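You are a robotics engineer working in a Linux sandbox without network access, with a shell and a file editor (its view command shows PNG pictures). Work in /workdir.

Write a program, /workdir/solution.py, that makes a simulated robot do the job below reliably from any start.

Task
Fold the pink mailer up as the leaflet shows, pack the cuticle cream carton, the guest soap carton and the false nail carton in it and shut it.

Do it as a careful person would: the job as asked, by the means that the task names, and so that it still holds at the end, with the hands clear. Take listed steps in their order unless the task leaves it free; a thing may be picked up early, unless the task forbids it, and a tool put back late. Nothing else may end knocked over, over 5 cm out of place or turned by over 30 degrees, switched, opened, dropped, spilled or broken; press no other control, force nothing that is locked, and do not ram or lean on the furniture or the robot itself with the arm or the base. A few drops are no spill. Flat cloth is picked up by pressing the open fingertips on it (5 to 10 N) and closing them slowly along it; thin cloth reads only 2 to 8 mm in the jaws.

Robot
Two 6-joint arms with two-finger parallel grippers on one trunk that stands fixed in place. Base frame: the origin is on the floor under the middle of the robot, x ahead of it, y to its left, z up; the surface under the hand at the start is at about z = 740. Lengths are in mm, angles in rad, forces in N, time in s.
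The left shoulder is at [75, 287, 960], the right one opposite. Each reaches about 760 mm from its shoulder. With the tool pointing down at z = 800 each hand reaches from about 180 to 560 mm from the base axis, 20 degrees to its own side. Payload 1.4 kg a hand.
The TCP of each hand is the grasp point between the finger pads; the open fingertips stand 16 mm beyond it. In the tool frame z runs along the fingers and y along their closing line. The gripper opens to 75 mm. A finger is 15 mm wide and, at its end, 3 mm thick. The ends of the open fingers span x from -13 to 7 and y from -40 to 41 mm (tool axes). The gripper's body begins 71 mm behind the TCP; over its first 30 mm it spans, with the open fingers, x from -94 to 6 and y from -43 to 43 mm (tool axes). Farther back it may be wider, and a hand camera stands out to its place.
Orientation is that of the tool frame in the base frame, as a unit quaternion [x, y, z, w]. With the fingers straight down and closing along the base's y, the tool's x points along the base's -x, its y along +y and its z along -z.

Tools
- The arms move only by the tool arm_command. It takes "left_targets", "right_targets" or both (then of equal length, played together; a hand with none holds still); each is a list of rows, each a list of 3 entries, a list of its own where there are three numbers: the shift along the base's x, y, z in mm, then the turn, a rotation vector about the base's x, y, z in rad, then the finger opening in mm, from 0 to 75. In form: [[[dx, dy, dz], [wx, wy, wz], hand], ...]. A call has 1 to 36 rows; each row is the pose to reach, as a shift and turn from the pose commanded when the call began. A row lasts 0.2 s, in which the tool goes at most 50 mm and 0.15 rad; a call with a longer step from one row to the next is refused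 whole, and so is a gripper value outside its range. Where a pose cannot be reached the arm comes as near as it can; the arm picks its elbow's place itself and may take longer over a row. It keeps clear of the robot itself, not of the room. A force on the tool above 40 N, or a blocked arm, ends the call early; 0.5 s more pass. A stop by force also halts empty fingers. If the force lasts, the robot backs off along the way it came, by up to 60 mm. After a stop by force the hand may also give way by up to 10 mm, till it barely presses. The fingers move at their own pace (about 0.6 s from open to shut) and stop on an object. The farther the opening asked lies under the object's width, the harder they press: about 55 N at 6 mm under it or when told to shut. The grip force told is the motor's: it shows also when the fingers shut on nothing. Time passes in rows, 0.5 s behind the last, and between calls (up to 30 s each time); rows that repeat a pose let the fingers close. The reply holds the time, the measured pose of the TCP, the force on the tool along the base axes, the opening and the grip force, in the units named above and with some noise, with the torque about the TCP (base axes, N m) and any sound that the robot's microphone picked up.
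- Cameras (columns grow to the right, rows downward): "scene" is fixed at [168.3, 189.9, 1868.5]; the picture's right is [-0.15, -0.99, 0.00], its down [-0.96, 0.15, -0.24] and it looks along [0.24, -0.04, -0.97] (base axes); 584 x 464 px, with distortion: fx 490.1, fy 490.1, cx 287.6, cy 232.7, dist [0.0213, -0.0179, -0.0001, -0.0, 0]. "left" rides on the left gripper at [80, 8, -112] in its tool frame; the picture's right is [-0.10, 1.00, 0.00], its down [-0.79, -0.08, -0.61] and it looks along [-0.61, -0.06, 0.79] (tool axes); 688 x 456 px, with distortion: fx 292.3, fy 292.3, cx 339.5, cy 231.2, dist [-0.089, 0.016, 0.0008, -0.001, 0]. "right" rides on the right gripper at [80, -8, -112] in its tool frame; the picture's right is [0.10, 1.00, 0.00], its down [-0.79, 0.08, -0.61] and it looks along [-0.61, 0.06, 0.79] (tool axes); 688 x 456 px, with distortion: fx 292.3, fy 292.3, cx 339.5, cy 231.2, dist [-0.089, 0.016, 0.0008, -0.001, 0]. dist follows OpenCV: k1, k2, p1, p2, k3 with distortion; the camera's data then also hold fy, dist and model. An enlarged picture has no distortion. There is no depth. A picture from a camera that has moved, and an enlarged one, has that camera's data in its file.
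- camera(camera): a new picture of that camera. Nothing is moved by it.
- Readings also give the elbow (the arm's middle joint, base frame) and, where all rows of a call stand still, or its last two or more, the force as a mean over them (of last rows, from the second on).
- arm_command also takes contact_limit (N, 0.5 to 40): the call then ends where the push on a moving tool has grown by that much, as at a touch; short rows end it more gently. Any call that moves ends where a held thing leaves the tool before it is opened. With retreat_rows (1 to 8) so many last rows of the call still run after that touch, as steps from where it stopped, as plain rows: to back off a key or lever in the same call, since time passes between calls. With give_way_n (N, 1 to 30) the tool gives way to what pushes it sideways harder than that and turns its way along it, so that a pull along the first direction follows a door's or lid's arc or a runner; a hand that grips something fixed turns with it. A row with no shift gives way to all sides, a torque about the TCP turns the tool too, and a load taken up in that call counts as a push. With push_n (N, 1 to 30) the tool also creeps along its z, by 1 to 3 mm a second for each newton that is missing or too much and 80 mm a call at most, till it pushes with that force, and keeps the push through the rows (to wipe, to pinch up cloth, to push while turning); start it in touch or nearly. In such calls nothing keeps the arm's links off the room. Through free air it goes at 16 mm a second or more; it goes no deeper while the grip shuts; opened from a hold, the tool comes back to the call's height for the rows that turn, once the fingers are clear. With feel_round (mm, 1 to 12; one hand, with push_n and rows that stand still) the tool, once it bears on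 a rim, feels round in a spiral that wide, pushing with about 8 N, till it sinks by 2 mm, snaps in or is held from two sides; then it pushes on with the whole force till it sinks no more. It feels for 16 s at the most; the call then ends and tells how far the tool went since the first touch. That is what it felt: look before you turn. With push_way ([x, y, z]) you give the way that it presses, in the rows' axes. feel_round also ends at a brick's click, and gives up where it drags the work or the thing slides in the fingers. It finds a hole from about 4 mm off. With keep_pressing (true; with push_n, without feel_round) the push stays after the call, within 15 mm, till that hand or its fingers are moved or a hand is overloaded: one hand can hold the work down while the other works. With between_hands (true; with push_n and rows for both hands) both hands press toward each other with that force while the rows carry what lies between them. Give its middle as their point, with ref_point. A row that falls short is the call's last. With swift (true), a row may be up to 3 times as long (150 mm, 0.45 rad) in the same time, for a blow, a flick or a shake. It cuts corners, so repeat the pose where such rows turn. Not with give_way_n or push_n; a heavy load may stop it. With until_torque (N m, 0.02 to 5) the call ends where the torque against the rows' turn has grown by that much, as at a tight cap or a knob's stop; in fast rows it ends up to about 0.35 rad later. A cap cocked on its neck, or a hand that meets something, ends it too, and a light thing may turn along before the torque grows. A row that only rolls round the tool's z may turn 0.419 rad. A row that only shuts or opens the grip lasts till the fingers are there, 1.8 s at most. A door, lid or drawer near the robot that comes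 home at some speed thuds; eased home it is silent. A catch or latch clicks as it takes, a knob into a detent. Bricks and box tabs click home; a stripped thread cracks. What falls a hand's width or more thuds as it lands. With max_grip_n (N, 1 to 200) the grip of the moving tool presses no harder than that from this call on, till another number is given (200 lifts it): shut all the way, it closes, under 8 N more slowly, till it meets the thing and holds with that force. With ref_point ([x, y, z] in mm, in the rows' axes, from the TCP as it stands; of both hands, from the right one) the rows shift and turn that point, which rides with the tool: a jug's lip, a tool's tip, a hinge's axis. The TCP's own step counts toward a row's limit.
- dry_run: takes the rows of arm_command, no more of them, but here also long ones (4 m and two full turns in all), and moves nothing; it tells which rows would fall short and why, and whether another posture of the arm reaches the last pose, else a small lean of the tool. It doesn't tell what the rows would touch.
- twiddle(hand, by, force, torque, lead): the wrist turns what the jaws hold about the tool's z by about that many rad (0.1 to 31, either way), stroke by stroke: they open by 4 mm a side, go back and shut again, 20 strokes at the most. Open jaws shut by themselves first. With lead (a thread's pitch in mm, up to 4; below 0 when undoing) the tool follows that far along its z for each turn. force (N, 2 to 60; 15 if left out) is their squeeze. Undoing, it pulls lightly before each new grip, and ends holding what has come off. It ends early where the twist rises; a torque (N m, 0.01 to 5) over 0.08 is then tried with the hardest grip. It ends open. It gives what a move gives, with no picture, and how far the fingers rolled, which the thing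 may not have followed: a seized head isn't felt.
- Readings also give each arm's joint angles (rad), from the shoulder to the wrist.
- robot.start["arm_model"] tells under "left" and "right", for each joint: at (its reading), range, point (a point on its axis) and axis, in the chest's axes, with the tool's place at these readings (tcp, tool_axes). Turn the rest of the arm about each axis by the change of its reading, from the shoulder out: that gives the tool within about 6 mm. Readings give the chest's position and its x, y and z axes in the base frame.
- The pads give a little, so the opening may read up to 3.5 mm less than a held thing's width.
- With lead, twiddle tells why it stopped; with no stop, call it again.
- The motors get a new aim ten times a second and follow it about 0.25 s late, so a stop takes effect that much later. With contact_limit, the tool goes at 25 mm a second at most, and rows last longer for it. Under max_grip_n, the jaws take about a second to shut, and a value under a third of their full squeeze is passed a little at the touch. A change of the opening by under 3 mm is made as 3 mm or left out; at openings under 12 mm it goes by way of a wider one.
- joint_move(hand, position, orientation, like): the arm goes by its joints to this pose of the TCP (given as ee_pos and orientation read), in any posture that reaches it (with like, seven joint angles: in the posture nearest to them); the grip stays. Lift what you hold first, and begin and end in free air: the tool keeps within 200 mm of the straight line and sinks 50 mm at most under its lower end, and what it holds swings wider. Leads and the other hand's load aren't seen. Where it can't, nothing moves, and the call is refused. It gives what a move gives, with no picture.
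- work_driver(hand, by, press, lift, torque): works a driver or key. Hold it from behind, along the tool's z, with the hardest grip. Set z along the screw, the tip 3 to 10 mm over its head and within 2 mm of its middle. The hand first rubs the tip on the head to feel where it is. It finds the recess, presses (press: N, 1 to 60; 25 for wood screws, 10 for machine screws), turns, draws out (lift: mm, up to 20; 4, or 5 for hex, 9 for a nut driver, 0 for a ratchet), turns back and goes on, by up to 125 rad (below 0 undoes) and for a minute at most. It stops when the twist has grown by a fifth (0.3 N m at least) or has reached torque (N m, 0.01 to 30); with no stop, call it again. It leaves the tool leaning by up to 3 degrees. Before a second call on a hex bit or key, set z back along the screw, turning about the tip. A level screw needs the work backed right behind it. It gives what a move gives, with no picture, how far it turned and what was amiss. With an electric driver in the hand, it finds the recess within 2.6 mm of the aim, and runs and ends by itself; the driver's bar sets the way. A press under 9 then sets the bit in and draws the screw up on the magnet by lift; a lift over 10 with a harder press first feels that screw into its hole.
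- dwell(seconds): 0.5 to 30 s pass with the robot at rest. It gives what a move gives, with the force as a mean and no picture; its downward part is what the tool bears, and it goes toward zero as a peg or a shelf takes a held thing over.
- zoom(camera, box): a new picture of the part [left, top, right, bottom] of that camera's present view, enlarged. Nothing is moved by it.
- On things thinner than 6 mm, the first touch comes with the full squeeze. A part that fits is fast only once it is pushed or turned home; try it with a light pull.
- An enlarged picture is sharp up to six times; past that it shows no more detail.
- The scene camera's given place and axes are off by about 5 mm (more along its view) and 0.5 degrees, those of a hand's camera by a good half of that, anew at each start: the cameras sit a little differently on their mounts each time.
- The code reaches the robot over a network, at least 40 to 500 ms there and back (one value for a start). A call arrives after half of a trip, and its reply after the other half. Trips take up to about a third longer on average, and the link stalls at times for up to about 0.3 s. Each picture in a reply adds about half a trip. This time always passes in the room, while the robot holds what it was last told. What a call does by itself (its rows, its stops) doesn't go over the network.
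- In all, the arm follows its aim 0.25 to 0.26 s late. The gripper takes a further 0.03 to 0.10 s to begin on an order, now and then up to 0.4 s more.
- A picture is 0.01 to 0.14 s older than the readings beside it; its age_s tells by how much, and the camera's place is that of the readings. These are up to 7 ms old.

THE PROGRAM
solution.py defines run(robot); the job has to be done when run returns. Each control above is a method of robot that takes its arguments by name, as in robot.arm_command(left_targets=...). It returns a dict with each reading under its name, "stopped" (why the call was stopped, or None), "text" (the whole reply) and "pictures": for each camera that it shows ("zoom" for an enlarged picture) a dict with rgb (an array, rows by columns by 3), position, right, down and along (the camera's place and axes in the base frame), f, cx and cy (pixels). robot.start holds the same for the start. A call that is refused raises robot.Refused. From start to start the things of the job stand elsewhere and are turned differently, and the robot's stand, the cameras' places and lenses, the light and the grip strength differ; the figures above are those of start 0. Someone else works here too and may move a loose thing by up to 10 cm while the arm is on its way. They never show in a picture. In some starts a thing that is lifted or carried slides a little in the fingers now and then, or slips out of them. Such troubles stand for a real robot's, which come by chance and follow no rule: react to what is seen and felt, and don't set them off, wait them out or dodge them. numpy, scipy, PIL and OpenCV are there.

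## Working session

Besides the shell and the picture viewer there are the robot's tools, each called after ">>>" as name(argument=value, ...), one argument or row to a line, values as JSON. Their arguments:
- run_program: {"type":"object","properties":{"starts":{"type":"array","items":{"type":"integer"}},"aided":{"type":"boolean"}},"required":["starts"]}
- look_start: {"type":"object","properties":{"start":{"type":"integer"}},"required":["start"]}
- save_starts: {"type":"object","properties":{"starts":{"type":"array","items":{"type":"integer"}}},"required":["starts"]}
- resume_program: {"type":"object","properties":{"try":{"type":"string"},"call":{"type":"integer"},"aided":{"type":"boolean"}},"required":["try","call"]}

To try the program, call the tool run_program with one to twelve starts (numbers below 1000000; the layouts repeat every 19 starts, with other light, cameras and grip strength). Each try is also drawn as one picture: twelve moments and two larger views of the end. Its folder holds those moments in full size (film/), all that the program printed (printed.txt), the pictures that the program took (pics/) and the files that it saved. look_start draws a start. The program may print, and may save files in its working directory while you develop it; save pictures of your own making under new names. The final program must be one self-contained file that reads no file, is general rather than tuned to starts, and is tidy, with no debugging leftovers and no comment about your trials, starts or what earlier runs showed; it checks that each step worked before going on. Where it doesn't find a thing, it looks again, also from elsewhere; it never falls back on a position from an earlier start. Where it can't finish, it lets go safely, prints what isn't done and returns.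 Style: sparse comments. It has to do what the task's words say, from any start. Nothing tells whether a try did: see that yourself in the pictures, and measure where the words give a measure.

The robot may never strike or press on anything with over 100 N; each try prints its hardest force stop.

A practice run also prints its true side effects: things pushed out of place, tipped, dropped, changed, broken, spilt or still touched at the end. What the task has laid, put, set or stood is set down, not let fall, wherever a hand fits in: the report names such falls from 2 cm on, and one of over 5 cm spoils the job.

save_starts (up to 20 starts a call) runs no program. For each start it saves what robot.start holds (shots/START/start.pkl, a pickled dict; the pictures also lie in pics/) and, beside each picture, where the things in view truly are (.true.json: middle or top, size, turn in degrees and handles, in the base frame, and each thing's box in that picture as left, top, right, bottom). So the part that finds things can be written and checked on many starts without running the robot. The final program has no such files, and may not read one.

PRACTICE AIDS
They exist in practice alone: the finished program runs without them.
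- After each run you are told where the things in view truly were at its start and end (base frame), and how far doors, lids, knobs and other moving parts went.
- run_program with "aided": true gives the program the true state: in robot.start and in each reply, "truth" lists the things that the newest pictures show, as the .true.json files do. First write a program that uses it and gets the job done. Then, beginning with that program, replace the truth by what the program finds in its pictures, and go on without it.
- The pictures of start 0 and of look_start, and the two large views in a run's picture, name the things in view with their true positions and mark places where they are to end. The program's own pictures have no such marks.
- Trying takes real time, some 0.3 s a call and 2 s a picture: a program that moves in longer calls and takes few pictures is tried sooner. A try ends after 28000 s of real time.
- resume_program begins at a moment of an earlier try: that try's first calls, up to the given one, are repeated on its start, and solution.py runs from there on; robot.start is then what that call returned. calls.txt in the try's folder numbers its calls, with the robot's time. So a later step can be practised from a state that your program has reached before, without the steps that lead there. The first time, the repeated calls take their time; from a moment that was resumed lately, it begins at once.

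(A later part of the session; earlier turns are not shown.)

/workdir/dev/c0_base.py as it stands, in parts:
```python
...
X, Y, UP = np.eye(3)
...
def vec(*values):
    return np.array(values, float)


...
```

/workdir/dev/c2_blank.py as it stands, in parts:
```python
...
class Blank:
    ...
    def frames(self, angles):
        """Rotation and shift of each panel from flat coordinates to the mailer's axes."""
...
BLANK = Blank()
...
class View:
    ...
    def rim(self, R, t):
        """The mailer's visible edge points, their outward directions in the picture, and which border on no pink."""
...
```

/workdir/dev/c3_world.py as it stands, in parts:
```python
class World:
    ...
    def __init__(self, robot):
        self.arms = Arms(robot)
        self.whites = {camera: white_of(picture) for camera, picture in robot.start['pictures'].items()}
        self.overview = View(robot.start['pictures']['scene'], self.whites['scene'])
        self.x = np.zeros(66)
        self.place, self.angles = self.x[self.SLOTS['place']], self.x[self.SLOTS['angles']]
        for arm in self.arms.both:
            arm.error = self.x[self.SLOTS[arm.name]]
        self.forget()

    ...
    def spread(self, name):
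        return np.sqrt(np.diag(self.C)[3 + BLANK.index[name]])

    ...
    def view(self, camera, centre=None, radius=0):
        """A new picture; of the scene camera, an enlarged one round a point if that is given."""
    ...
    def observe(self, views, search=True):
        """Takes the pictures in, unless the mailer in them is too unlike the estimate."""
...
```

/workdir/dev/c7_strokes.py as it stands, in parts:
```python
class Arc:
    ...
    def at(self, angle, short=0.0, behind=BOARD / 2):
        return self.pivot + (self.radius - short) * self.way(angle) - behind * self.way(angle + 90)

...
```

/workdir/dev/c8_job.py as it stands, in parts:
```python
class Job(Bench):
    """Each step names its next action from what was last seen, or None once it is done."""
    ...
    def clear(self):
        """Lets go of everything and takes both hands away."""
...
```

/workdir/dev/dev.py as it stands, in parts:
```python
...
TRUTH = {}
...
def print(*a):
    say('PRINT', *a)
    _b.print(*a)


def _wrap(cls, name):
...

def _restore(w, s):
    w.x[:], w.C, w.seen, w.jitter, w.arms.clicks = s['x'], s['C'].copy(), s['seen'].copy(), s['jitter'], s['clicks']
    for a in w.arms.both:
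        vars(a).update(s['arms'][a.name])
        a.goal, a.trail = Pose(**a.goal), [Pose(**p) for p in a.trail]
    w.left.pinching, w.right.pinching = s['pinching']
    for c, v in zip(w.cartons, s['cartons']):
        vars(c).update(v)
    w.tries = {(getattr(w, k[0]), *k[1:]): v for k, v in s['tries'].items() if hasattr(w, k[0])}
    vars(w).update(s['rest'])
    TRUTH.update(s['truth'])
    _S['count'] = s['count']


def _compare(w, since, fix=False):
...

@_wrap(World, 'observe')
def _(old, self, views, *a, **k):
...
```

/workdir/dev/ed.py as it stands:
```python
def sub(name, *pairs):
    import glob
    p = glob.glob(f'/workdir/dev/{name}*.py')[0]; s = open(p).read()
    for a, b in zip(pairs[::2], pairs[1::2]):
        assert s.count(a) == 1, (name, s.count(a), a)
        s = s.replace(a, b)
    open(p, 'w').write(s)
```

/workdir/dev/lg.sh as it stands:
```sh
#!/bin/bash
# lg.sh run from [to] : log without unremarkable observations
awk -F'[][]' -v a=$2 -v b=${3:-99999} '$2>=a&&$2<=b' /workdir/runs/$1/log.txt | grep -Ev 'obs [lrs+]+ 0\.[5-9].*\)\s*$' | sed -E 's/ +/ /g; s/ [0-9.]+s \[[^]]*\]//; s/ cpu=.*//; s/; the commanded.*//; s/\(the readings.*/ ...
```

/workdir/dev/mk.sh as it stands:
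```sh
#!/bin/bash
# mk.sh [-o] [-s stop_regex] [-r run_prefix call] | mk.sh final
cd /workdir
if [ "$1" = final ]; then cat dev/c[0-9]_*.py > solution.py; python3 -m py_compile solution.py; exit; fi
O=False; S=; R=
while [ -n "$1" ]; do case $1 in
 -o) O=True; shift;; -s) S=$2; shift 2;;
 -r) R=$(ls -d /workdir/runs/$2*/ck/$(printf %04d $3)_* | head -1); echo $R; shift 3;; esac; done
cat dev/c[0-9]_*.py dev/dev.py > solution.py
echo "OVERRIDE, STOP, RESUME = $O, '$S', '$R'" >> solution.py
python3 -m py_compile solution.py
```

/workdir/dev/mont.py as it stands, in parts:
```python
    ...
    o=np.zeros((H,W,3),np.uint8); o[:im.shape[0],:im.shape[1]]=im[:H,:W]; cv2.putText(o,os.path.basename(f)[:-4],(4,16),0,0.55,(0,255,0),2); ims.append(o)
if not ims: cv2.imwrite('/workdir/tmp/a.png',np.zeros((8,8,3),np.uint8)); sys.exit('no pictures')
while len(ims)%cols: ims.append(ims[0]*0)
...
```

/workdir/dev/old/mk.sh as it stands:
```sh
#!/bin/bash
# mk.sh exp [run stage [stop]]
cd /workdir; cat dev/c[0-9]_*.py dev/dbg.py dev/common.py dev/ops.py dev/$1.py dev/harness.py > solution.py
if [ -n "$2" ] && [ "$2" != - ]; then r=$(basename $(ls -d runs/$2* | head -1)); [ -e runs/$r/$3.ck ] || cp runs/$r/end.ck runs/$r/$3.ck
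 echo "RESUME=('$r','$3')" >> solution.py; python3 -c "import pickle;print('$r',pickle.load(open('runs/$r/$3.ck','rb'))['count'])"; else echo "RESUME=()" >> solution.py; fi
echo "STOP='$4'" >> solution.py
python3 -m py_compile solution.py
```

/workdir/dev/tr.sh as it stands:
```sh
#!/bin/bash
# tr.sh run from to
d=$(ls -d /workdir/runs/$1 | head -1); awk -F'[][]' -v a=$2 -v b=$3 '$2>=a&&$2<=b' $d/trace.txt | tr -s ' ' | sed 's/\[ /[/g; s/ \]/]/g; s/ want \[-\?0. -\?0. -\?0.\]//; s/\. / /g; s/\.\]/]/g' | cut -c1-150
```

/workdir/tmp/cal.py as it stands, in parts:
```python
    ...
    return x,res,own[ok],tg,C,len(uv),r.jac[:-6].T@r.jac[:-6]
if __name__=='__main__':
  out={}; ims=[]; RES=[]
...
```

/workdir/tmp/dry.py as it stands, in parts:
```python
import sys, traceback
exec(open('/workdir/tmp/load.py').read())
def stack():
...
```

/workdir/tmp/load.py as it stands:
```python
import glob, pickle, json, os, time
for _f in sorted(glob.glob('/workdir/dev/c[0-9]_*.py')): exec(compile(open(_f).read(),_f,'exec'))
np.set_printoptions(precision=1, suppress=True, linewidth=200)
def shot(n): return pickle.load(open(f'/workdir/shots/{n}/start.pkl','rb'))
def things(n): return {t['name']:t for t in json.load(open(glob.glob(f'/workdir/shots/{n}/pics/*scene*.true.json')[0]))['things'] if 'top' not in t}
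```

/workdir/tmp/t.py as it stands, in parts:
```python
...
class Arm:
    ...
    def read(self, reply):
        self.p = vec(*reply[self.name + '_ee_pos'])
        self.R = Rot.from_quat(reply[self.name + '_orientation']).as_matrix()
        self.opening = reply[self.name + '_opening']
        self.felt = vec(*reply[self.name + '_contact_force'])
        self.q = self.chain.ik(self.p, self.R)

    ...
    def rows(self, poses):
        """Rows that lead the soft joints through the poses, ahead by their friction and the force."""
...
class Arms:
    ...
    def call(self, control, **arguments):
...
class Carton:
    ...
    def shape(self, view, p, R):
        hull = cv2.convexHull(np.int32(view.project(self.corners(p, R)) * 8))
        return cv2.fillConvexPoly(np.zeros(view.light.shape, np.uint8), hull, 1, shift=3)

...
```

```bash
cd /workdir; bash dev/tr.sh 088_start16 258 290;  bash dev/tr.sh 088_start5 240 252; bash dev/tr.sh 088_start16 160 176 | grep -v settle; grep -c . runs/088_start16/calls.txt; grep -n -i refus runs/088_start16/calls.txt | head -3
```

```text
[260] approach<sweep l tip [187.6 100.6 107.2] err [-4.2 0.6 -1.5] F [3.9 1.4 0.6] g 74.6 
[261] settle<approach l tip [189.7 100.5 108] err [-2.1 0.5 -0.7] F [-1.4 -0.4 0.6] g 74.6 
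[262] settle<approach l tip [191.7 100.4 108.9] err [-0.1 0.4 0.2] F [-1.9 -1 0] g 74.6 
[263] sweep<swing_back l tip [193.1 100.9 61.3] err [1.3 0.9 2.6] F [-0 0.1 0.8] g 74.6 
[264] settle<sweep l tip [193.2 101.3 59.3] err [1.4 1.3 0.6] F [-1.6 0.2 2] g 74.6 
[265] settle<sweep l tip [190.9 99.7 56.5] err [-0.9 -0.3 -2.2] F [1.6 1.1 0.6] g 74.6 
[266] settle<sweep l tip [192.2 100 57.8] err [0.3 -0 -1] F [-4.1 -2 -0.1] g 74.6 
[267] sweep<swing_back l tip [177.6 97.9 58.9] err [-1.2 -2.1 0.2] want [-1.3 -0 -0.1] F [-3.2 -1.3 -1.3] g 74.6 
[268] sweep<swing_back l tip [-50.3 98.1 82.3] err [-1 -1.9 0.4] want [-1.2 -0 -1.5] F [3.6 1.1 0.7] g 30.7 
[269] sweep<swing_back l tip [115.4 99 116.7] err [0.7 -1 0.8] F [-4.4 -1.2 -0.4] g 47.1 
[270] leave<sweep l tip [123.9 99.9 149.7] err [2.5 0.9 -2] F [0.4 1.1 -2.1] g 47.1 
[271] go<survey l tip [-58.3 86.8 127.1] err [-3.3 -3.2 2.1] F [1.9 0.9 0.2] g 0.0 
[274] go<approach l tip [76.9 181.9 47.7] err [-2.8 -3.1 2.4] F [1.7 1.2 0.9] g 0.0 
[277] approach<force_back l tip [76.3 181.5 46.2] err [-3.4 -3.5 0.9] F [3.4 1.6 0.4] g 0.0 
[278] settle<approach l tip [78.9 184.4 47.3] err [-0.8 -0.6 2] F [-0.5 -0.5 1.4] g 0.0 
[279] settle<approach l tip [80.1 184.6 46.2] err [0.5 -0.4 0.9] F [-4.2 -3.7 0.3] g 0.0 
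[280] settle<approach l tip [78.7 184.3 43] err [-0.9 -0.7 -2.3] F [2.5 2.2 -0.3] g 0.0 
[281] force_back<advance l tip [76.2 13.9 45.4] err [-3.5 -1.1 0.1] F [4.7 1.9 -2.1] g 0.0 
[282] force_back<advance l tip [16.6 14.1 46.5] err [-10.7 -0.9 -1.1] want [-2.5 -0 -1.6] F [2.8 1 -1.4] g 0.0 
[283] overbend<force_back l tip [-24.2 17.9 43.1] err [-23 2.9 -4.5] want [-5.1 -0 -6.1] F [2.6 0.9 -1.5] g 0.0 
[284] overbend<force_back l tip [-60.9 21.9 40.8] err [-34 6.9 -6.9] want [-7 0 -12.1] F [2.3 0.6 -1.5] g 0.0 
[285] overbend<force_back l tip [-91.6 25.3 38.8] err [-34.9 10.3 -8.8] want [-7 0 -16.6] F [1.7 0.5 -0.7] g 0.0 
[286] overbend<force_back l tip [-121.7 27.7 38.2] err [-30.7 12.7 -9.4] want [-6.2 0 -19] F [2.6 1.5 -1.5] g 0.0 
[287] overbend<force_back l tip [-159.5 27.5 40.1] err [-24 12.5 -7.5] want [-4.8 -0 -19.4] F [1.5 -0.1 -1] g 0.0 
[288] overbend<force_back l tip [-172.2 28.6 39.7] err [17.3 13.6 -7.9] want [-3.8 -0 -19.6] F [2.2 1.1 -1.2] g 0.0 
[289] back_out<clear l tip [-174.6 27.6 39] err [-254.3 12.6 -6.3] F [1.1 1.6 -0.7] g 0.0 
[290] go<park l tip [-193.8 291.4 190.4] err [-0.6 1.9 0.4] F [-0.4 -0.4 1] g 74.9 
[240] settle<approach l tip [75.9 182.8 43] err [-3.2 -2.2 -2.6] F [4.3 4.7 -1.4] g 0.0 
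[241] settle<approach l tip [77.5 184.1 44] err [-1.6 -0.9 -1.6] F [1.9 1.5 -0.9] g 0.0 
[242] settle<approach l tip [80.1 185.4 45.6] err [1 0.4 -0] F [-2 -0.7 -0.7] g 0.0 
[243] force_back<advance l tip [114.6 70.4 41.9] err [35.5 55.4 -3.7] F [4.4 19 3.3] g 0.0 
[244] force_back<advance l tip [84.8 74 47.9] err [57.4 59 0.3] want [-2.5 0 -1.6] F [10.5 16.9 6.1] g 0.0 
[245] overbend<force_back l tip [49.9 76.8 49.1] err [51.1 61.8 1.5] want [-5.1 0 -6.1] F [7.9 15.5 20.3] g 0.0 
[246] overbend<force_back l tip [34.8 79 49.5] err [61.8 64 1.9] want [-7 0 -12.1] F [13.5 10.8 19.7] g 0.0 
[247] overbend<force_back l tip [9.2 81.2 49.8] err [65.9 66.2 2.2] want [-7 -0 -16.6] F [13.7 11.6 21.9] g 0.0 
[248] overbend<force_back l tip [-26.3 79.9 48.5] err [64.8 64.9 0.9] want [-6.2 0 -19] F [13.3 11.1 23.7] g 0.0 
[249] overbend<force_back l tip [-156.5 36 39] err [-21 21 -8.6] want [-4.8 0 -19.4] F [2.1 0.5 -1.1] g 0.0 
[250] overbend<force_back l tip [-193.2 34.6 40.9] err [-3.7 19.6 -6.7] want [-3.8 0 -19.6] F [2.5 0.6 -1.2] g 0.0 
[251] back_out<clear l tip [-195.9 32.8 40] err [-275.1 17.8 -5.6] F [1.6 1.7 -1.1] g 0.0 
[252] go<park l tip [-194.8 291.6 191.2] err [-0.5 0.5 1.2] F [-1.3 -5.2 -1.3] g 75.0 
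[162] land<peel l tip [-50.9 -46 9.2] err [-5.4 -1 -1.6] F [0.1 0.5 1.4] g 74.9 
[166] land<peel l tip [-45.5 -44.8 3.3] err [0 0.2 0.5] F [0 0.6 1.4] g 74.9 
[167] land<peel l tip [-45.2 -44.2 2.3] err [0.3 0.8 1] F [-1.6 1.4 11.3] g 74.9 
[168] land<peel l tip [-49.5 -40.1 1.2] err [-5.7 4 -1.9] want [0 0 -15] F [2.6 -1.3 5.1] g 74.9 
[169] peel<peel_front l tip [-49.8 -39.6 1.1] err [-6.1 4.4 -2] want [0 0 -15] F [-1.8 3.6 20] g 64.7 
[170] peel<peel_front l tip [-46.2 -38.5 -0.9] err [-2.4 5.6 -4.9] want [0 0 -15] F [2.1 0 8.8] g 49.9 
[171] peel<peel_front l tip [-54.8 -39.1 0.2] err [-11.1 4.9 -2.9] want [0 0 -15] F [-3.9 3.3 26] g 74.6 
[172] peel<peel_front l tip [-52.3 -38.6 1.1] err [-8.5 5.4 -2] want [0 0 -15] F [0.6 2.2 15.9] g 60.1 
[173] peel<peel_front l tip [-47.2 -41.2 -3.9] err [-3.4 2.9 -8.7] want [0 0 -15] F [-0.8 0.8 13.8] g 48.4 
[174] peel<peel_front l tip [-55.5 -47.1 0.3] err [-11.7 -3.1 -2.8] want [0 0 -15] F [-2.1 -1.5 20.6] g 74.4 
[175] leave<peel l tip [-47.1 -47.6 41.8] err [8.4 -0.4 1.5] F [-0.4 -0.6 -1.7] g 74.6 
[176] go<survey l tip [-61.1 91.4 122.3] err [-6.1 1.4 -2.7] F [0.3 -0.8 -1.4] g 0.0 
481
```

```bash
cd /workdir; grep -n "def squash_back\|def back_squash\|def squash\|def stage2\|def back" dev/old/e29.py dev/old/ops.py dev/old/e27.py dev/old/e25.py; sed -n '/^def squash/,/^def [a-z_]*front/p' dev/old/e29.py | head -40 | cut -c1-220
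```

```text
dev/old/e29.py:11:def back1(w, A, L, R):
dev/old/e29.py:16:def back2(w, A, L, R):
dev/old/ops.py:147:def squash(w, L, arc, tops):
dev/old/ops.py:157:def squash_back(w, L, start, tops, y=15):
dev/old/e27.py:11:def back1(w, A, L, R):
dev/old/e27.py:16:def back2(w, A, L, R):
dev/old/e25.py:1:def squash(w, L, arc, tops=((150, 8), (156, 12), (161, 14))):
dev/old/e25.py:11:def squash_back(w, L, start, tops=((140, 8), (148, 12), (153, 16), (157, 18))):
```

```bash
cd /workdir; sed -n 1,34p dev/old/e29.py | cut -c1-240; sed -n 147,175p dev/old/ops.py | cut -c1-240; grep -v obs runs/067_start0/log.txt 2>/dev/null | head -0; grep -l "squash\|back2" runs/*/log.txt | head -20 | tr '\n' ' '
```

```text
def peel_front(w, A, L, R):
    go(w, R, R.leaned(Pose(w.point(60, -200, 120), w.hand(80, 30), 0)))
    peel(w, L, Arc(w, (-51.5, -45), (-1, 0), 62.1, 350), 1)
def beta(w, A, L, R):
    hold(w, R, 97, -55, w.hand(100, 42, 0), 24)
    sweep(w, L, Arc(w, (51.5, -45), (-1, 0), 162, 380), 1, 6, 88, ((0, 60), (3, 10)), ((20, 50), (75, 14)), 11, 22, 'a')
    go(w, L, L.leaned(Pose(w.point(-60, 150, 180), w.hand(60), 75)))
    letgo(w, R, UP * 70)
    arc = Arc(w, (51.5, -60), (-1, 0), 55, 0)
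    A.move({R: [Pose(arc.at(a), w.hand(90, 40), 0) for a in (70, 45, 30, 15, 8)]}, 12); letgo(w, R, UP * 40); sync(w)
def back1(w, A, L, R):
    hold(w, R, 0, -185, w.hand(90, 40, 0), 24, 75); sync(w)
    go(w, L, L.leaned(Pose(w.point(0, 60, 150), w.hand(60), 75)))
    sweep(w, L, Arc(w, (51.5, 100), (1, 0), 149, 280), -1, true('back'), 142, ((30, 90, 170), (0, 5, 5)), ((40, 80), (75, 30)), 20, None, 'b', gap=13)
    sync(w)
def back2(w, A, L, R):
    squash_back(w, L, true('back'), ((140, 8), (150, 14), (157, 18), (162, 20), (166, 20), (169, 20))); sync(w, 'c4')
def front(w, A, L, R):
    go(w, L, L.leaned(Pose(w.point(-60, 150, 150), w.hand(0), 75)))
    go(w, L, L.leaned(Pose(w.point(-80, 0, 150), w.hand(0), 75)))
    sweep(w, L, Arc(w, (-51.5, -55), (-1, 0), 62.1, 300), 1, true('front'), 142, ((20, 90, 170), (3, 12, 20)), ((30, 70), (75, 28)), 11, False, 'd')
    sync(w); squash(w, L, Arc(w, (-51.5, -55), (-1, 0), 62.1, 300), ((150, 8), (156, 12), (161, 14), (165, 14), (168, 14))); sync(w, 'e')
def ears_left(w, A, L, R):
    go(w, L, L.leaned(Pose(w.point(-40, 220, 170), w.hand(90), 0)))
    letgo(w, R, UP * 30); A.move({R: [R.goal.but(grip=0)] * 3}); sync(w)
    go(w, R, Pose(w.point(-13, -185, 50), w.hand(90, 40)))
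    hold(w, R, -15, -54, w.hand(90, 39, 0), 34); sync(w)
def ears2(w, A, L, R):
    A.move({R: [R.goal.but(R=w.hand(90, 39, 12))]}, 3); tell(w)
    poke(w, L, 'back', 1, lambda e: rz(np.interp(e, (60, 150), (0, 30))) @ rv(w.along(-1, 0) * np.radians(56)) @ w.hand(0, 23), 85, 164, -62, 20)
    A.move({R: [R.goal.but(R=w.hand(90, 39, -11))]}, 3); tell(w)
    poke(w, L, 'front', 1, lambda e: w.hand(90, -30, np.interp(e, (120, 165), (0, 13))), 87, 164, -57, 17)
    A.move({R: [R.goal.but(R=w.hand(90, 39, 0))]}, 3)
    A.move({L: [L.leaned(L.goal.but(w.along(0, 40, 60)))]}); sync(w)
def squash(w, L, arc, tops):
    A = w.arms
    def pose(a, n):
        tip = arc.at(a) - 11 * arc.way(a) - arc.way(a + 90) * BOARD / 2
        return Pose(tip, arc.hand(1, np.interp(a, (80, 140), (10, 20)), 0), 28, 1, arc.way(a + 90) * n)
    for a, n in tops:
        ok = A.move({L: [pose(a, n)]}, 4); show(w, 'p', L); see(w, 'left')
        if not ok: break
    A.move({L: [pose(b, 5 * max(0, b - 85) / 75) for b in np.linspace(a, 80, 12)]}, 12)
    letgo(w, L, UP * 50 + w.along(-8, 0))
def squash_back(w, L, start, tops, y=15):
    A = w.arms; arc = Arc(w, (51.5, y), (1, 0), 52, 300); R = w.hand(90, -10)
    def pose(a, n):
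        tip = arc.at(a) - arc.way(a + 90) * 4
        if a < 122:
            tip = arc.at(122) - arc.way(212) * 4; z = tip[2] - TABLE
            x = max(51.5 + (z + h) / np.tan(np.radians(a)) + half for h, half in ((0, 4), (89, 54), (160, 48)))
            tip = w.point(x, y, z)
        return Pose(tip, R, 0, 0, arc.way(a + 90) * n)
    p0 = pose(start - 4, 0)
    go(w, L, L.leaned(p0.but(w.along(-20, 170, 100)))); go(w, L, L.leaned(p0.but(w.along(0, 170, 0)))); A.move({L: [L.leaned(p0)]})
    A.move({L: [L.leaned(pose(a, np.interp(a, (start, 122), (0, 3)))) for a in np.linspace(start, 122, 10)]}, 12); show(w, 'up', L); see(w, 'left', 'c2')
    for a, n in tops:
        ok = A.move({L: [pose(a, n)]}, 4); show(w, 'p', L); see(w, 'left')
        if not ok: break
    tell(w, 'c3')
    A.move({L: [L.leaned(pose(b, 4 * max(0, b - 85) / 75)) for b in np.linspace(a, 78, 16)]}, 12)
    A.move({L: [L.leaned(L.goal.but(w.along(10, 0, 50))), L.leaned(L.goal.but(w.along(10, 180, 50))), L.leaned(L.goal.but(w.along(-40, 180, 80)))]})

runs/059_start0/log.txt 
```

```bash
cd /workdir/dev; python3 - <<'P'
from ed import sub
sub('c8', """arc.at(min(angle, 122), 0, 4)
            if angle > 122:""", """arc.at(max(angle, 122), 0, 4)
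            if angle < 122:""")
sub('c1', """            reply = self.call('arm_command', **{arm.name + '_targets': arm.rows(part) for arm, part in parts.items()},
                              **options)
""", """            before = [(arm.told, arm.goal) for arm in parts]
            try:
                targets = {arm.name + '_targets': arm.rows(part) for arm, part in parts.items()}
                reply = self.call('arm_command', **targets, **options)
            except Failed:
                for arm, state in zip(parts, before):
                    arm.told, arm.goal = state
                raise
""")
P
cd ..; python3 tmp/dry.py 0 | cut -c1-200; bash dev/mk.sh -o -s 'tuck_ear_-1'
```

```text
== start 0
   swivel -16.0 [393. 247.] -> [361. 220. -15.]
   drag [-16.  40.] -> [345. 260. -15.]
calls 445 rows 3678 22s {('force_front', 'left'): array([70.4, -2.7]), ('tuck_ear', 'left'): array([-10.1,  99. ]), ('pack', 'left'): array([-8.7, 99. ])}
```

>>> run_program(
  starts=[0,5,16],
  aided=true,
)

```text
start 0: the program ran to its end; ended at 809 s after 470 calls; force stops 1, the hardest at 41 N; side effects: gift is still touched; picture: runs/089_start0/film.png
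truly, at the start (base frame, mm): pink mailer middle [381.0, 204.0, 741.0], turned -89.0 degrees; cuticle cream carton middle [433.0, -132.0, 753.0], turned 134.0 degrees; pink mailer top [385.0, 204.0, 743.0], turned -89.0 degrees; guest soap carton middle [389.0, -173.0, 752.0], turned 134.0 degrees; false nail carton middle [344.0, -216.0, 752.0], turned 134.0 degrees; gift tray middle [389.0, -173.0, 746.0], turned 134.0 degrees; pink mailer right front ear middle [301.0, 95.0, 741.0], turned to -0.0 degrees (shut 90.0, open 0.0); pink mailer right inner wall middle [384.0, 15.0, 741.0], turned to -0.0 degrees (shut 90.0, open 0.0); pink mailer front wall middle [299.0, 202.0, 741.0], turned to 0.0 degrees (shut 90.0, open 0.0); pink mailer right outer wall middle [383.0, 84.0, 741.0], turned to -0.0 degrees (shut 90.0, open 0.0); pink mailer right wall top middle [383.0, 49.0, 741.0], turned to -0.0 degrees (shut 90.0, open 0.0); pink mailer right back ear middle [464.0, 97.0, 741.0], turned to 0.0 degrees (shut 90.0, open 0.0); pink mailer left front ear middle [298.0, 310.0, 741.0], turned to -0.0 degrees (shut 90.0, open 0.0); pink mailer back wall middle [464.0, 205.0, 741.0], turned to -0.0 degrees (shut 90.0, open 0.0); pink mailer left outer wall middle [379.0, 324.0, 741.0], turned to -0.0 degrees (shut 90.0, open 0.0); pink mailer left wall top middle [379.0, 358.0, 741.0], turned to -0.0 degrees (shut 90.0, open 0.0)
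truly, at the end (base frame, mm): pink mailer middle [359.0, 254.0, 741.0], turned -108.0 degrees; cuticle cream carton middle [433.0, -132.0, 753.0], turned 134.0 degrees; pink mailer top [362.0, 252.0, 743.0], turned -108.0 degrees; guest soap carton middle [389.0, -173.0, 752.0], turned 134.0 degrees; false nail carton middle [344.0, -216.0, 752.0], turned 134.0 degrees; pink mailer right outer wall middle [322.0, 139.0, 742.0], turned to 0.0 degrees (shut 90.0, open 0.0); pink mailer right front ear middle [267.0, 173.0, 771.0], turned to -27.0 degrees (shut 90.0, open 0.0); pink mailer front wall middle [309.0, 270.0, 773.0], turned to 88.6 degrees (shut 90.0, open 0.0); pink mailer right back ear middle [390.0, 136.0, 771.0], turned to -39.1 degrees (shut 90.0, open 0.0); pink mailer right wall top middle [311.0, 106.0, 742.0], turned to -0.1 degrees (shut 90.0, open 0.0); pink mailer back wall middle [408.0, 238.0, 773.0], turned to 88.7 degrees (shut 90.0, open 0.0); pink mailer right lid wing middle [379.0, 142.0, 854.0], turned to 0.1 degrees (shut 90.0, open 0.0); pink mailer right inner wall middle [301.0, 74.0, 742.0], turned to 0.0 degrees (shut 90.0, open 0.0); pink mailer lid middle [410.0, 237.0, 854.0], turned to 0.0 degrees (shut 90.0, open 0.0); pink mailer left inner wall middle [383.0, 331.0, 775.0], turned to 96.9 degrees (shut 90.0, open 0.0); pink mailer left front ear middle [356.0, 344.0, 772.0], turned to 89.4 degrees (shut 90.0, open 0.0)
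truly, parts that move: pink mailer right front ear turns from 90 (shut) to 0 (open) degrees: -0 at the start, -40.9 to -0 on the way, -27 at the end; pink mailer right inner wall turns from 90 (shut) to 0 (open) degrees: -0 at the start, -0 to 0.2 on the way, 0 at the end; pink mailer front wall turns from 90 (shut) to 0 (open) degrees: 0 at the start, 0 to 153.6 on the way, 88.6 at the end; pink mailer right outer wall turns from 90 (shut) to 0 (open) degrees: -0 at the start, -0 to 1.2 on the way, 0 at the end; pink mailer right wall top turns from 90 (shut) to 0 (open) degrees: -0 at the start, -0.2 to -0 on the way, -0.1 at the end; pink mailer right back ear turns from 90 (shut) to 0 (open) degrees: 0 at the start, -72.8 to 0.2 on the way, -39.1 at the end; pink mailer left front ear turns from 90 (shut) to 0 (open) degrees: -0 at the start, -40.9 to 167.5 on the way, 89.4 at the end; pink mailer back wall turns from 90 (shut) to 0 (open) degrees: -0 at the start, -0.2 to 162.4 on the way, 88.7 at the end
Trying again: the robot refused: row 1 steps farther than a row can; nothing moved.
Trying again: the robot refused: row 1 steps farther than a row can; nothing moved.
Trying again: the robot refused: row 1 steps farther than a row can; nothing moved.
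Trying again: the robot refused: row 1 steps farther than a row can; nothing moved.
Stopped: lock side failed four times. Not done: folding the left side; folding the right side; packing the cuticle cream carton; packing the guest soap carton; packing the false nail carton; folding the wings and shutting the lid.

start 5: the program ran to its end; ended at 841 s after 507 calls; force stops 1, the hardest at 47 N; side effects: gift is still touched; picture: runs/089_start5/film.png
truly, at the start (base frame, mm): pink mailer middle [423.0, 272.0, 741.0], turned -80.0 degrees; cuticle cream carton middle [436.0, -146.0, 753.0], turned -80.0 degrees; pink mailer top [427.0, 272.0, 743.0], turned -80.0 degrees; guest soap carton middle [495.0, -135.0, 752.0], turned -80.0 degrees; false nail carton middle [556.0, -124.0, 752.0], turned -80.0 degrees; pink mailer front wall middle [342.0, 257.0, 741.0], turned to 0.0 degrees (shut 90.0, open 0.0); pink mailer right front ear middle [362.0, 152.0, 741.0], turned to -0.0 degrees (shut 90.0, open 0.0); pink mailer left front ear middle [324.0, 364.0, 741.0], turned to -0.0 degrees (shut 90.0, open 0.0); folded purple t-shirt middle [456.0, -462.0, 769.0], turned -89.0 degrees; pink mailer right outer wall middle [444.0, 154.0, 741.0], turned to -0.0 degrees (shut 90.0, open 0.0); folded purple t-shirt middle [462.0, -458.0, 749.0], turned -91.0 degrees; pink mailer left outer wall middle [402.0, 390.0, 741.0], turned to -0.0 degrees (shut 90.0, open 0.0); pink mailer right wall top middle [450.0, 119.0, 741.0], turned to -0.0 degrees (shut 90.0, open 0.0); pink mailer back wall middle [505.0, 286.0, 741.0], turned to -0.0 degrees (shut 90.0, open 0.0); pink mailer left wall top middle [396.0, 424.0, 741.0], turned to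 -0.0 degrees (shut 90.0, open 0.0); pink mailer right inner wall middle [456.0, 86.0, 741.0], turned to -0.0 degrees (shut 90.0, open 0.0)
truly, at the end (base frame, mm): pink mailer middle [360.0, 279.0, 741.0], turned -105.0 degrees; cuticle cream carton middle [436.0, -146.0, 753.0], turned -80.0 degrees; pink mailer top [364.0, 278.0, 743.0], turned -105.0 degrees; pink mailer right outer wall middle [328.0, 163.0, 742.0], turned to 0.0 degrees (shut 90.0, open 0.0); pink mailer right front ear middle [270.0, 197.0, 772.0], turned to -38.4 degrees (shut 90.0, open 0.0); pink mailer front wall middle [311.0, 292.0, 773.0], turned to 91.2 degrees (shut 90.0, open 0.0); pink mailer right back ear middle [395.0, 162.0, 771.0], turned to -36.5 degrees (shut 90.0, open 0.0); pink mailer right wall top middle [319.0, 129.0, 742.0], turned to -0.3 degrees (shut 90.0, open 0.0); pink mailer back wall middle [410.0, 265.0, 773.0], turned to 89.5 degrees (shut 90.0, open 0.0); pink mailer right lid wing middle [383.0, 168.0, 854.0], turned to 0.1 degrees (shut 90.0, open 0.0); pink mailer right inner wall middle [310.0, 97.0, 742.0], turned to 0.3 degrees (shut 90.0, open 0.0); pink mailer lid middle [410.0, 265.0, 854.0], turned to 0.3 degrees (shut 90.0, open 0.0); pink mailer left front ear middle [355.0, 368.0, 771.0], turned to 89.0 degrees (shut 90.0, open 0.0); pink mailer left back ear middle [411.0, 354.0, 772.0], turned to 86.4 degrees (shut 90.0, open 0.0); pink mailer left outer wall middle [389.0, 383.0, 766.0], turned to 51.2 degrees (shut 90.0, open 0.0); pink mailer left inner wall middle [387.0, 378.0, 816.0], turned to 55.6 degrees (shut 90.0, open 0.0)
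truly, parts that move: pink mailer front wall turns from 90 (shut) to 0 (open) degrees: 0 at the start, 0 to 162.8 on the way, 91.2 at the end; pink mailer right front ear turns from 90 (shut) to 0 (open) degrees: -0 at the start, -73.8 to -0 on the way, -38.4 at the end; pink mailer left front ear turns from 90 (shut) to 0 (open) degrees: -0 at the start, -73.8 to 165.9 on the way, 89 at the end; pink mailer right outer wall turns from 90 (shut) to 0 (open) degrees: -0 at the start, -0 to 1.4 on the way, 0 at the end; pink mailer left outer wall turns from 90 (shut) to 0 (open) degrees: -0 at the start, -0.1 to 90.4 on the way, 51.2 at the end; pink mailer right wall top turns from 90 (shut) to 0 (open) degrees: -0 at the start, -0.4 to -0 on the way, -0.3 at the end; pink mailer back wall turns from 90 (shut) to 0 (open) degrees: -0 at the start, -0.5 to 157.2 on the way, 89.5 at the end; pink mailer left wall top turns from 90 (shut) to 0 (open) degrees: -0 at the start, -3.3 to 69.2 on the way, 36.2 at the end
Trying again: stopped in row 3 (right hand): the force on the tool passed its limit at 47 N (the readings are from after the stop); the commanded pose is now the measured one.
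Trying again: the robot refused: row 1 steps farther than a row can; nothing moved.
Trying again: the robot refused: row 1 steps farther than a row can; nothing moved.
Trying again: the robot refused: row 1 steps farther than a row can; nothing moved.
Trying again: the robot refused: row 1 steps farther than a row can; nothing moved.
Stopped: lock side failed four times. Not done: folding the left side; folding the right side; packing the cuticle cream carton; packing the guest soap carton; packing the false nail carton; folding the wings and shutting the lid.

start 16: the program ran to its end; ended at 687 s after 460 calls; force stops 1, the hardest at 43 N; side effects: gift is still touched; picture: runs/089_start16/film.png
truly, at the start (base frame, mm): pink mailer middle [344.0, 99.0, 741.0], turned -61.0 degrees; cuticle cream carton middle [436.0, -283.0, 753.0], turned 60.0 degrees; pink mailer top [348.0, 101.0, 743.0], turned -61.0 degrees; guest soap carton middle [384.0, -253.0, 752.0], turned 60.0 degrees; false nail carton middle [330.0, -221.0, 752.0], turned 60.0 degrees; pink mailer front wall middle [272.0, 59.0, 741.0], turned to 0.0 degrees (shut 90.0, open 0.0); pink mailer right front ear middle [325.0, -35.0, 741.0], turned to -0.0 degrees (shut 90.0, open 0.0); pink mailer left front ear middle [221.0, 154.0, 741.0], turned to -0.0 degrees (shut 90.0, open 0.0); pink mailer right outer wall middle [402.0, -7.0, 741.0], turned to -0.0 degrees (shut 90.0, open 0.0); gift tray middle [384.0, -253.0, 746.0], turned 60.0 degrees; pink mailer left outer wall middle [287.0, 204.0, 741.0], turned to -0.0 degrees (shut 90.0, open 0.0); pink mailer back wall middle [417.0, 139.0, 741.0], turned to -0.0 degrees (shut 90.0, open 0.0); pink mailer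 right wall top middle [419.0, -37.0, 741.0], turned to -0.0 degrees (shut 90.0, open 0.0); pink mailer left wall top middle [270.0, 234.0, 741.0], turned to -0.0 degrees (shut 90.0, open 0.0); pink mailer right back ear middle [468.0, 44.0, 741.0], turned to 0.0 degrees (shut 90.0, open 0.0); pink mailer left back ear middle [364.0, 232.0, 741.0], turned to 0.0 degrees (shut 90.0, open 0.0)
truly, at the end (base frame, mm): pink mailer middle [358.0, 275.0, 741.0], turned -106.0 degrees; cuticle cream carton middle [436.0, -283.0, 753.0], turned 60.0 degrees; pink mailer top [362.0, 274.0, 743.0], turned -106.0 degrees; guest soap carton middle [384.0, -253.0, 752.0], turned 60.0 degrees; false nail carton middle [330.0, -221.0, 752.0], turned 60.0 degrees; pink mailer right outer wall middle [325.0, 159.0, 742.0], turned to 0.0 degrees (shut 90.0, open 0.0); pink mailer right front ear middle [268.0, 193.0, 771.0], turned to -33.2 degrees (shut 90.0, open 0.0); pink mailer front wall middle [308.0, 289.0, 773.0], turned to 89.4 degrees (shut 90.0, open 0.0); pink mailer right wall top middle [316.0, 126.0, 742.0], turned to -0.2 degrees (shut 90.0, open 0.0); pink mailer right back ear middle [393.0, 158.0, 771.0], turned to -36.5 degrees (shut 90.0, open 0.0); pink mailer back wall middle [408.0, 260.0, 773.0], turned to 88.7 degrees (shut 90.0, open 0.0); pink mailer right lid wing middle [382.0, 164.0, 854.0], turned to 0.1 degrees (shut 90.0, open 0.0); pink mailer right inner wall middle [306.0, 93.0, 742.0], turned to 0.2 degrees (shut 90.0, open 0.0); pink mailer lid middle [410.0, 260.0, 854.0], turned to 0.4 degrees (shut 90.0, open 0.0); pink mailer left front ear middle [354.0, 366.0, 772.0], turned to 85.9 degrees (shut 90.0, open 0.0); pink mailer left back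 ear middle [410.0, 349.0, 772.0], turned to 87.4 degrees (shut 90.0, open 0.0)
truly, parts that move: pink mailer front wall turns from 90 (shut) to 0 (open) degrees: 0 at the start, 0 to 157.2 on the way, 89.4 at the end; pink mailer right front ear turns from 90 (shut) to 0 (open) degrees: -0 at the start, -51.1 to 0.1 on the way, -33.2 at the end; pink mailer left front ear turns from 90 (shut) to 0 (open) degrees: -0 at the start, -51.1 to 159.9 on the way, 85.9 at the end; pink mailer right outer wall turns from 90 (shut) to 0 (open) degrees: -0 at the start, -0 to 1.8 on the way, 0 at the end; pink mailer left outer wall turns from 90 (shut) to 0 (open) degrees: -0 at the start, -0 to 1.6 on the way, 0 at the end; pink mailer back wall turns from 90 (shut) to 0 (open) degrees: -0 at the start, -0.4 to 157.5 on the way, 88.7 at the end; pink mailer right wall top turns from 90 (shut) to 0 (open) degrees: -0 at the start, -0.2 to -0 on the way, -0.2 at the end; pink mailer left wall top turns from 90 (shut) to 0 (open) degrees: -0 at the start, -0 to -0 on the way, 0 at the end
Trying again: the robot refused: row 1 steps farther than a row can; nothing moved.
Trying again: the robot refused: row 1 steps farther than a row can; nothing moved.
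Trying again: the robot refused: row 1 steps farther than a row can; nothing moved.
Trying again: the robot refused: row 1 steps farther than a row can; nothing moved.
Stopped: peel side failed four times. Not done: folding the left side; folding the right side; packing the cuticle cream carton; packing the guest soap carton; packing the false nail carton; folding the wings and shutting the lid.
```

```bash
cd /workdir; bash dev/lg.sh 089_start0 225 | cut -c1-130; bash dev/lg.sh 089_start16 330 | cut -c1-130; bash dev/tr.sh 089_start16 452 462
```

```text
[227] obs l+s 0.69 d(1,3,0.2) bearR=-41~1/-39
[247] obs l+s 0.86 d(2,3,-0.2) front=87~0/88 fearL=-26~1/-27 fearR=-28~1/-27
[247] == tuck_ear_1_back t=450
[272] obs l+s 0.71 d(1,3,-0.2) back=95~0/84!FIX
[296] obs l+s 0.83 d(2,4,-0.3) back=80~0/80 bearL=90~5
[299] obs l+s 0.90 d(2,4,-0.2) bearL=87~0
[299] == tuck_ear_1_front t=530
[325] obs l+s 0.86 d(2,4,0.5) fearL=92~1/90
[325] == right_back t=574
[344] obs l+s 0.81 d(2,4,0.5) back=90~0/88
[344] == peel_side_1 t=602
[364] obs l+s 0.80 d(2,3,0.7) innerL=9~1
[364] == raise_side_1 t=636
[393] obs l+s 0.78 d(2,4,0.5) outerL=39~0 topL=26~2 innerL=15~2/17
[393] == lock_side_1 t=682
[417] seat_side<lock_side stopped in row 8 (left hand): the force on the tool passed its limit a heard: click
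[417] PRINT Trying again: the robot refused: row 1 steps farther than a row can; nothing moved.
[423] obs l+s 0.75 d(3,4,0.3) fearL=95~10/89! outerL=90~0 topL=9~11/82!FIX innerL=7~10 bearR=-37~2/-39
[425] == lock_side_1 t=757
[425] PRINT Trying again: the robot refused: row 1 steps farther than a row can; nothing moved.
[428] obs l+s 0.80 d(3,4,0.3) fearL=105~13/89!FIX topL=99~8/82!FIX innerL=20~11/97!FIX bearR=-34~2/-39!
[430] == lock_side_1 t=774
[430] PRINT Trying again: the robot refused: row 1 steps farther than a row can; nothing moved.
[433] obs l+s 0.75 d(3,4,0.3) fearL=89~16/89 topL=85~6/82 innerL=92~7/97! bearR=-34~2/-39!
[435] == lock_side_1 t=791
[435] PRINT Trying again: the robot refused: row 1 steps farther than a row can; nothing moved.
[438] obs l+s 0.76 d(3,5,0.3) topL=86~6/82! innerL=92~7/97! bearR=-34~2/-39!
[440] == lock_side_1 t=807
[440] PRINT Stopped: lock side failed four times. Not done: folding the left side; folding the right side; packing the cuticle cre
[440] END t=807
[338] obs l+s 0.88 d(-6,-3,0.1) back=79~0/79 fearL=-32~0/-33 bearL=89~1/87 fearR=-36~1/-33 bearR=-36~8/-37 wingR=7~2/0!FIX
[338] == tuck_ear_1_front t=528
[342] obs l+s 0.67 d(-7,-3,0.2) bearR=-33~7/-37! wingR=0~2/0
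[362] obs l+s 0.88 d(-6,-4,0.2) front=79~0/79 fearL=87~1/86 bearR=-36~1/-37
[362] == right_front t=567
[379] obs l+s 0.82 d(-7,-4,0.2) front=89~0/90
[379] == right_back t=592
[399] obs l+s 0.84 d(-6,-4,0.2) back=91~0/89
[399] == peel_side_1 t=616
[408] land<peel stopped in row 2 (right hand): the force on the tool passed its limit 
[408] PRINT Trying again: the robot refused: row 1 steps farther than a row can; nothing moved.
[415] == peel_side_1 t=645
[415] PRINT Trying again: the robot refused: row 1 steps farther than a row can; nothing moved.
[418] obs l+s 0.83 d(-6,-4,0.0) lid=-3~1/0 bearR=-38~13/-36
[420] == peel_side_1 t=659
[420] PRINT Trying again: the robot refused: row 1 steps farther than a row can; nothing moved.
[425] == peel_side_1 t=673
[425] PRINT Trying again: the robot refused: row 1 steps farther than a row can; nothing moved.
[428] obs l+s 0.84 d(-6,-4,0.0) lid=-3~1/0!
[430] == peel_side_1 t=687
[430] PRINT Stopped: peel side failed four times. Not done: folding the left side; folding the right side; packing the cuticle cre
[430] END t=687
```

```bash
cd /workdir; cat > tmp/ob.py <<'P'
import sys
exec(open('/workdir/tmp/load.py').read())
_d = open('/workdir/dev/dev.py').read()
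_S = {}; TRUTH = {}
exec(_d[_d.index('def _restore'):_d.index("@_wrap(World, 'observe')")])
def picture(run, count):
    f = glob.glob(f'/workdir/runs/{run}/pics/{count:03d}_*.png')[0]
    p = json.load(open(f[:-3] + 'json')); p['rgb'] = cv2.imread(f)[:, :, ::-1]
    return p
class R0: pass
_jobs = {}
def load(run, count, k=0):
    s = pickle.load(open(sorted(glob.glob(f'/workdir/runs/{run}/obs/{count:04d}_*'), key=lambda f: int(f.split('_')[-1][:-4]))[k], 'rb'))
    if run not in _jobs:
        r = R0(); r.start = pickle.load(open(f'/workdir/runs/{run}/start.pkl', 'rb')); _jobs[run] = Job(r)
    w = _jobs[run]; TRUTH.clear(); _restore(w, s); _S['shown'] = {n: w[n] for n in BLANK.index}
    views = []
    for cam, c in s['views']:
        pic = picture(run, c); w.arms.call = lambda *a, **k: {'pictures': {cam: pic}}
        v = w.view(cam); v.rgb = cv2.undistort(np.ascontiguousarray(pic['rgb'][:, :, ::-1]), np.r_[np.c_[np.diag(v.f), v.c], [UP]], vec(*pic.get('dist', np.zeros(5)))); v.count = c
        views.append(v)
    return w, views, s
def draw(w, v):
    im = v.rgb.copy(); im[v.hidden > 0] = im[v.hidden > 0] * 0.6 + (60, 0, 0)
    own, pts, uv, across, _, plain = v.rim(*w.frames())
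    for p, pl in zip(uv, plain): cv2.circle(im, tuple(np.int32(p * 8)), 10, (0, 200, 0) if pl else (0, 255, 255), -1, cv2.LINE_AA, 3)
    return cv2.resize(im, None, fx=456 / im.shape[0], fy=456 / im.shape[0])
def sheet(ims, cols=2, width=1300):
    W = max(i.shape[1] for i in ims); ims = [np.pad(i, ((0, 0), (0, W - i.shape[1]), (0, 0))) for i in ims]; ims += [0 * ims[0]] * (-len(ims) % cols)
    im = np.vstack([np.hstack(ims[i:i + cols]) for i in range(0, len(ims), cols)]); k = min(1, width / im.shape[1])
    cv2.imwrite('/workdir/tmp/a.png', cv2.resize(im, None, fx=k, fy=k, interpolation=cv2.INTER_AREA))
if __name__ == '__main__':
    ims = []
    for c in sys.argv[2:]:
        w, views, s = load(sys.argv[1], *map(int, c.split('.')))
        print('prior', {n: f'{w[n]:.0f}~{w.spread(n):.0f}' for n in BLANK.index if w[n] or w.spread(n)})
        ok = w.observe(views, *s['args'][0], **s['args'][1]); print(ok, w.place, _compare(w, views[0].count))
        ims += [draw(w, v) for v in views]
    sheet(ims)
P
python3 tmp/ob.py 089_start0 272; bash dev/lg.sh 089_start0 200 228;  bash dev/lg.sh 089_start5 240 | cut -c1-140 | head -32
```

```text
[204] obs l+s 0.73 d(2,4,0.1) back=66~0 bearL=-3~1
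[204] == force_back t=364
[224] obs l+s 0.78 d(1,3,0.2) back=95~0 bearL=-40~1 bearR=-38~7/-39
[224] == force_front t=405
[227] obs l+s 0.69 d(1,3,0.2) bearR=-41~1/-39
[253] obs l+s 0.82 d(-8,0,-0.0) back=94~0 bearL=-39~1 bearR=-37~1/-37
[253] == force_front t=432
[272] obs l+s 0.85 d(-7,0,0.1) front=91~0/92 fearL=-37~0/-38 fearR=-40~1/-38
[272] == tuck_ear_1_back t=468
[291] steady<tuck_ear stopped in row 3 (right hand): the force on the tool passed its limit 
[291] PRINT Trying again: stopped in row 3 (right hand): the force on the tool passed its limit at 47 N 
[297] obs l+s 0.91 d(-8,-1,-0.1) back=91~0/90
[302] == tuck_ear_1_back t=536
[323] obs l+s 0.56 d(-8,-1,-0.1) back=91~0/84!FIX
[347] obs l+s 0.91 d(-7,-0,-0.3) back=80~0/79 bearL=88~0
[347] == tuck_ear_1_front t=598
[372] obs l+s 0.90 d(-8,-0,-0.1) fearL=91~1/90
[372] == right_back t=639
[391] obs l+s 0.82 d(-8,-1,-0.1) back=92~1/90
[391] == peel_side_1 t=665
[413] obs l+s 0.83 d(-7,-1,-0.1) innerL=9~0
[413] == raise_side_1 t=698
[438] obs l+s 0.83 d(-7,-1,-0.4) outerL=42~0 topL=27~2/24! innerL=14~2/17
[438] == lock_side_1 t=738
[442] obs l+s 0.85 d(-7,-1,-0.1) topL=28~1/24! innerL=14~1/17!
[455] roll_side<lock_side stopped in row 2 (left hand): the held thing left the tool; the comman
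[455] PRINT Trying again: the robot refused: row 1 steps farther than a row can; nothing moved.
[460] obs l+s 0.79 d(-7,-0,-0.6) lid=-3~2 fearL=98~11/89!FIX bearL=73~12 outerL=52~0 topL=73~3/36!FIX innerL=17~3/56!FIX
[462] == lock_side_1 t=794
[462] PRINT Trying again: the robot refused: row 1 steps farther than a row can; nothing moved.
[465] obs l+s 0.80 d(-7,-0,-0.6) fearL=95~13/89!FIX topL=37~3/36 innerL=58~3/56
[467] == lock_side_1 t=809
[467] PRINT Trying again: the robot refused: row 1 steps farther than a row can; nothing moved.
[470] obs l+s 0.81 d(-7,-0,-0.6) fearL=95~13/89!FIX
[472] == lock_side_1 t=824
[472] PRINT Trying again: the robot refused: row 1 steps farther than a row can; nothing moved.
[475] obs l+s 0.81 d(-7,-1,-0.6) fearL=95~13/89!FIXTraceback (most recent call last):
  File "/workdir/tmp/ob.py", line 35, in <module>
    w, views, s = load(sys.argv[1], *map(int, c.split('.')))
                  ~~~~^^^^^^^^^^^^^^^^^^^^^^^^^^^^^^^^^^^^^^
  File "/workdir/tmp/ob.py", line 19, in load
    pic = picture(run, c); w.arms.call = lambda *a, **k: {'pictures': {cam: pic}}
  File "/workdir/tmp/ob.py", line 7, in picture
    f = glob.glob(f'/workdir/runs/{run}/pics/{count:03d}_*.png')[0]
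        ~~~~~~~~~~~~~~~~~~~~~~~~~~~~~~~~~~~~~~~~~~~~~~~~~~~~~~~~^^^
IndexError: list index out of range
```

View /workdir/tmp/a.png

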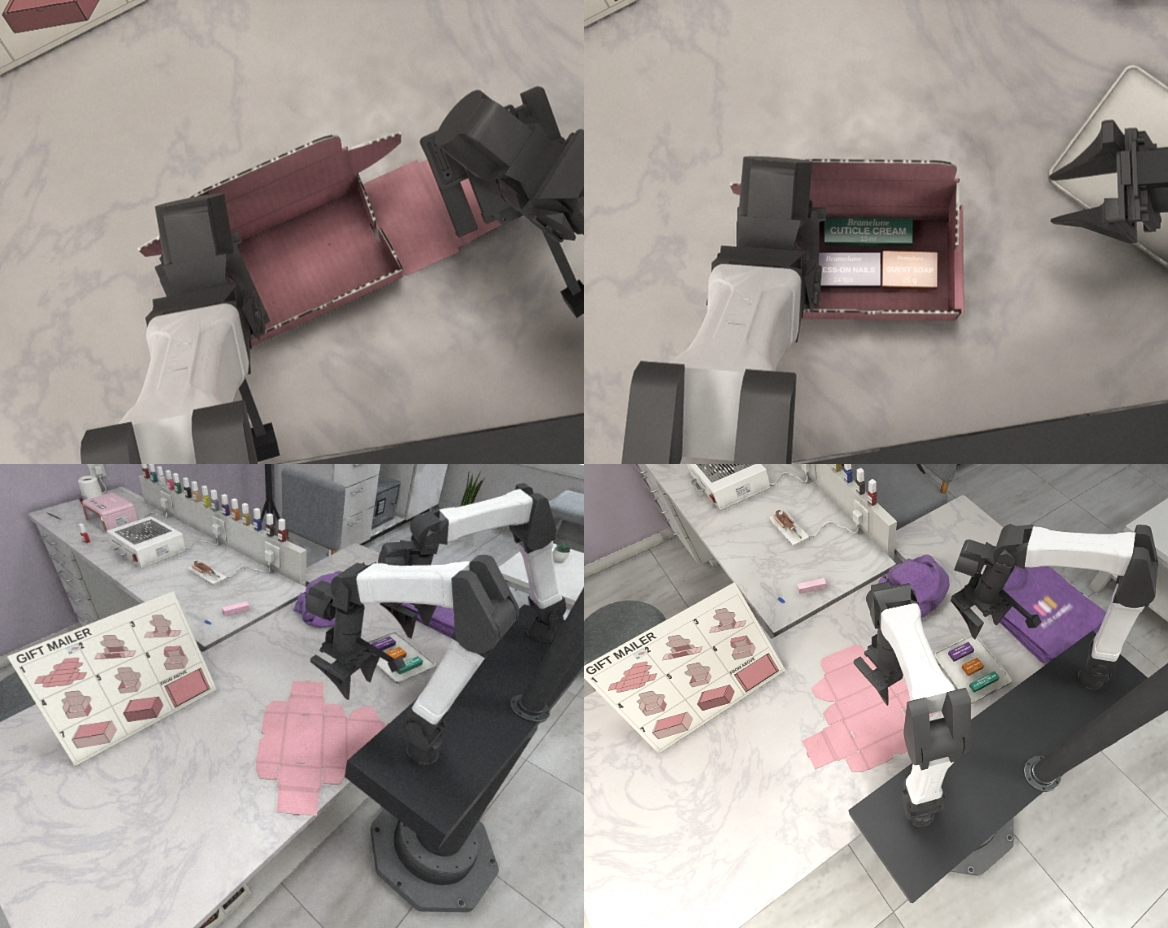

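```bash
cd /workdir; ls runs/089_start0/pics | sed -n '1,6p;$p' | tr '\n' ' '; ls runs/089_start0/pics | wc -l; ls runs/089_start0/pics | grep png | tail -30 | tr '\n' ' '; sed -n '270,273p;416,420p' runs/089_start0/calls.txt
```

```text
000_left.json 000_left.png 000_right.json 000_right.png 000_scene.json 000_scene.png 513_zoom.png 188
338_left.png 339_zoom.png 341_left.png 342_zoom.png 345_left.png 346_zoom.png 368_left.png 369_zoom.png 373_left.png 374_zoom.png 388_left.png 389_zoom.png 392_left.png 393_zoom.png 409_left.png 410_zoom.png 413_left.png 414_zoom.png 440_left.png 441_zoom.png 444_left.png 445_zoom.png 474_left.png 475_zoom.png 487_left.png 488_zoom.png 499_left.png 500_zoom.png 512_left.png 513_zoom.png 270 491.3 s arm_command
271 491.6 s camera
272 492.1 s zoom
273 493.5 s arm_command
416 721.4 s arm_command
417 723.6 s arm_command
418 731.9 s arm_command
419 735.7 s arm_command
420 741.6 s arm_command
```

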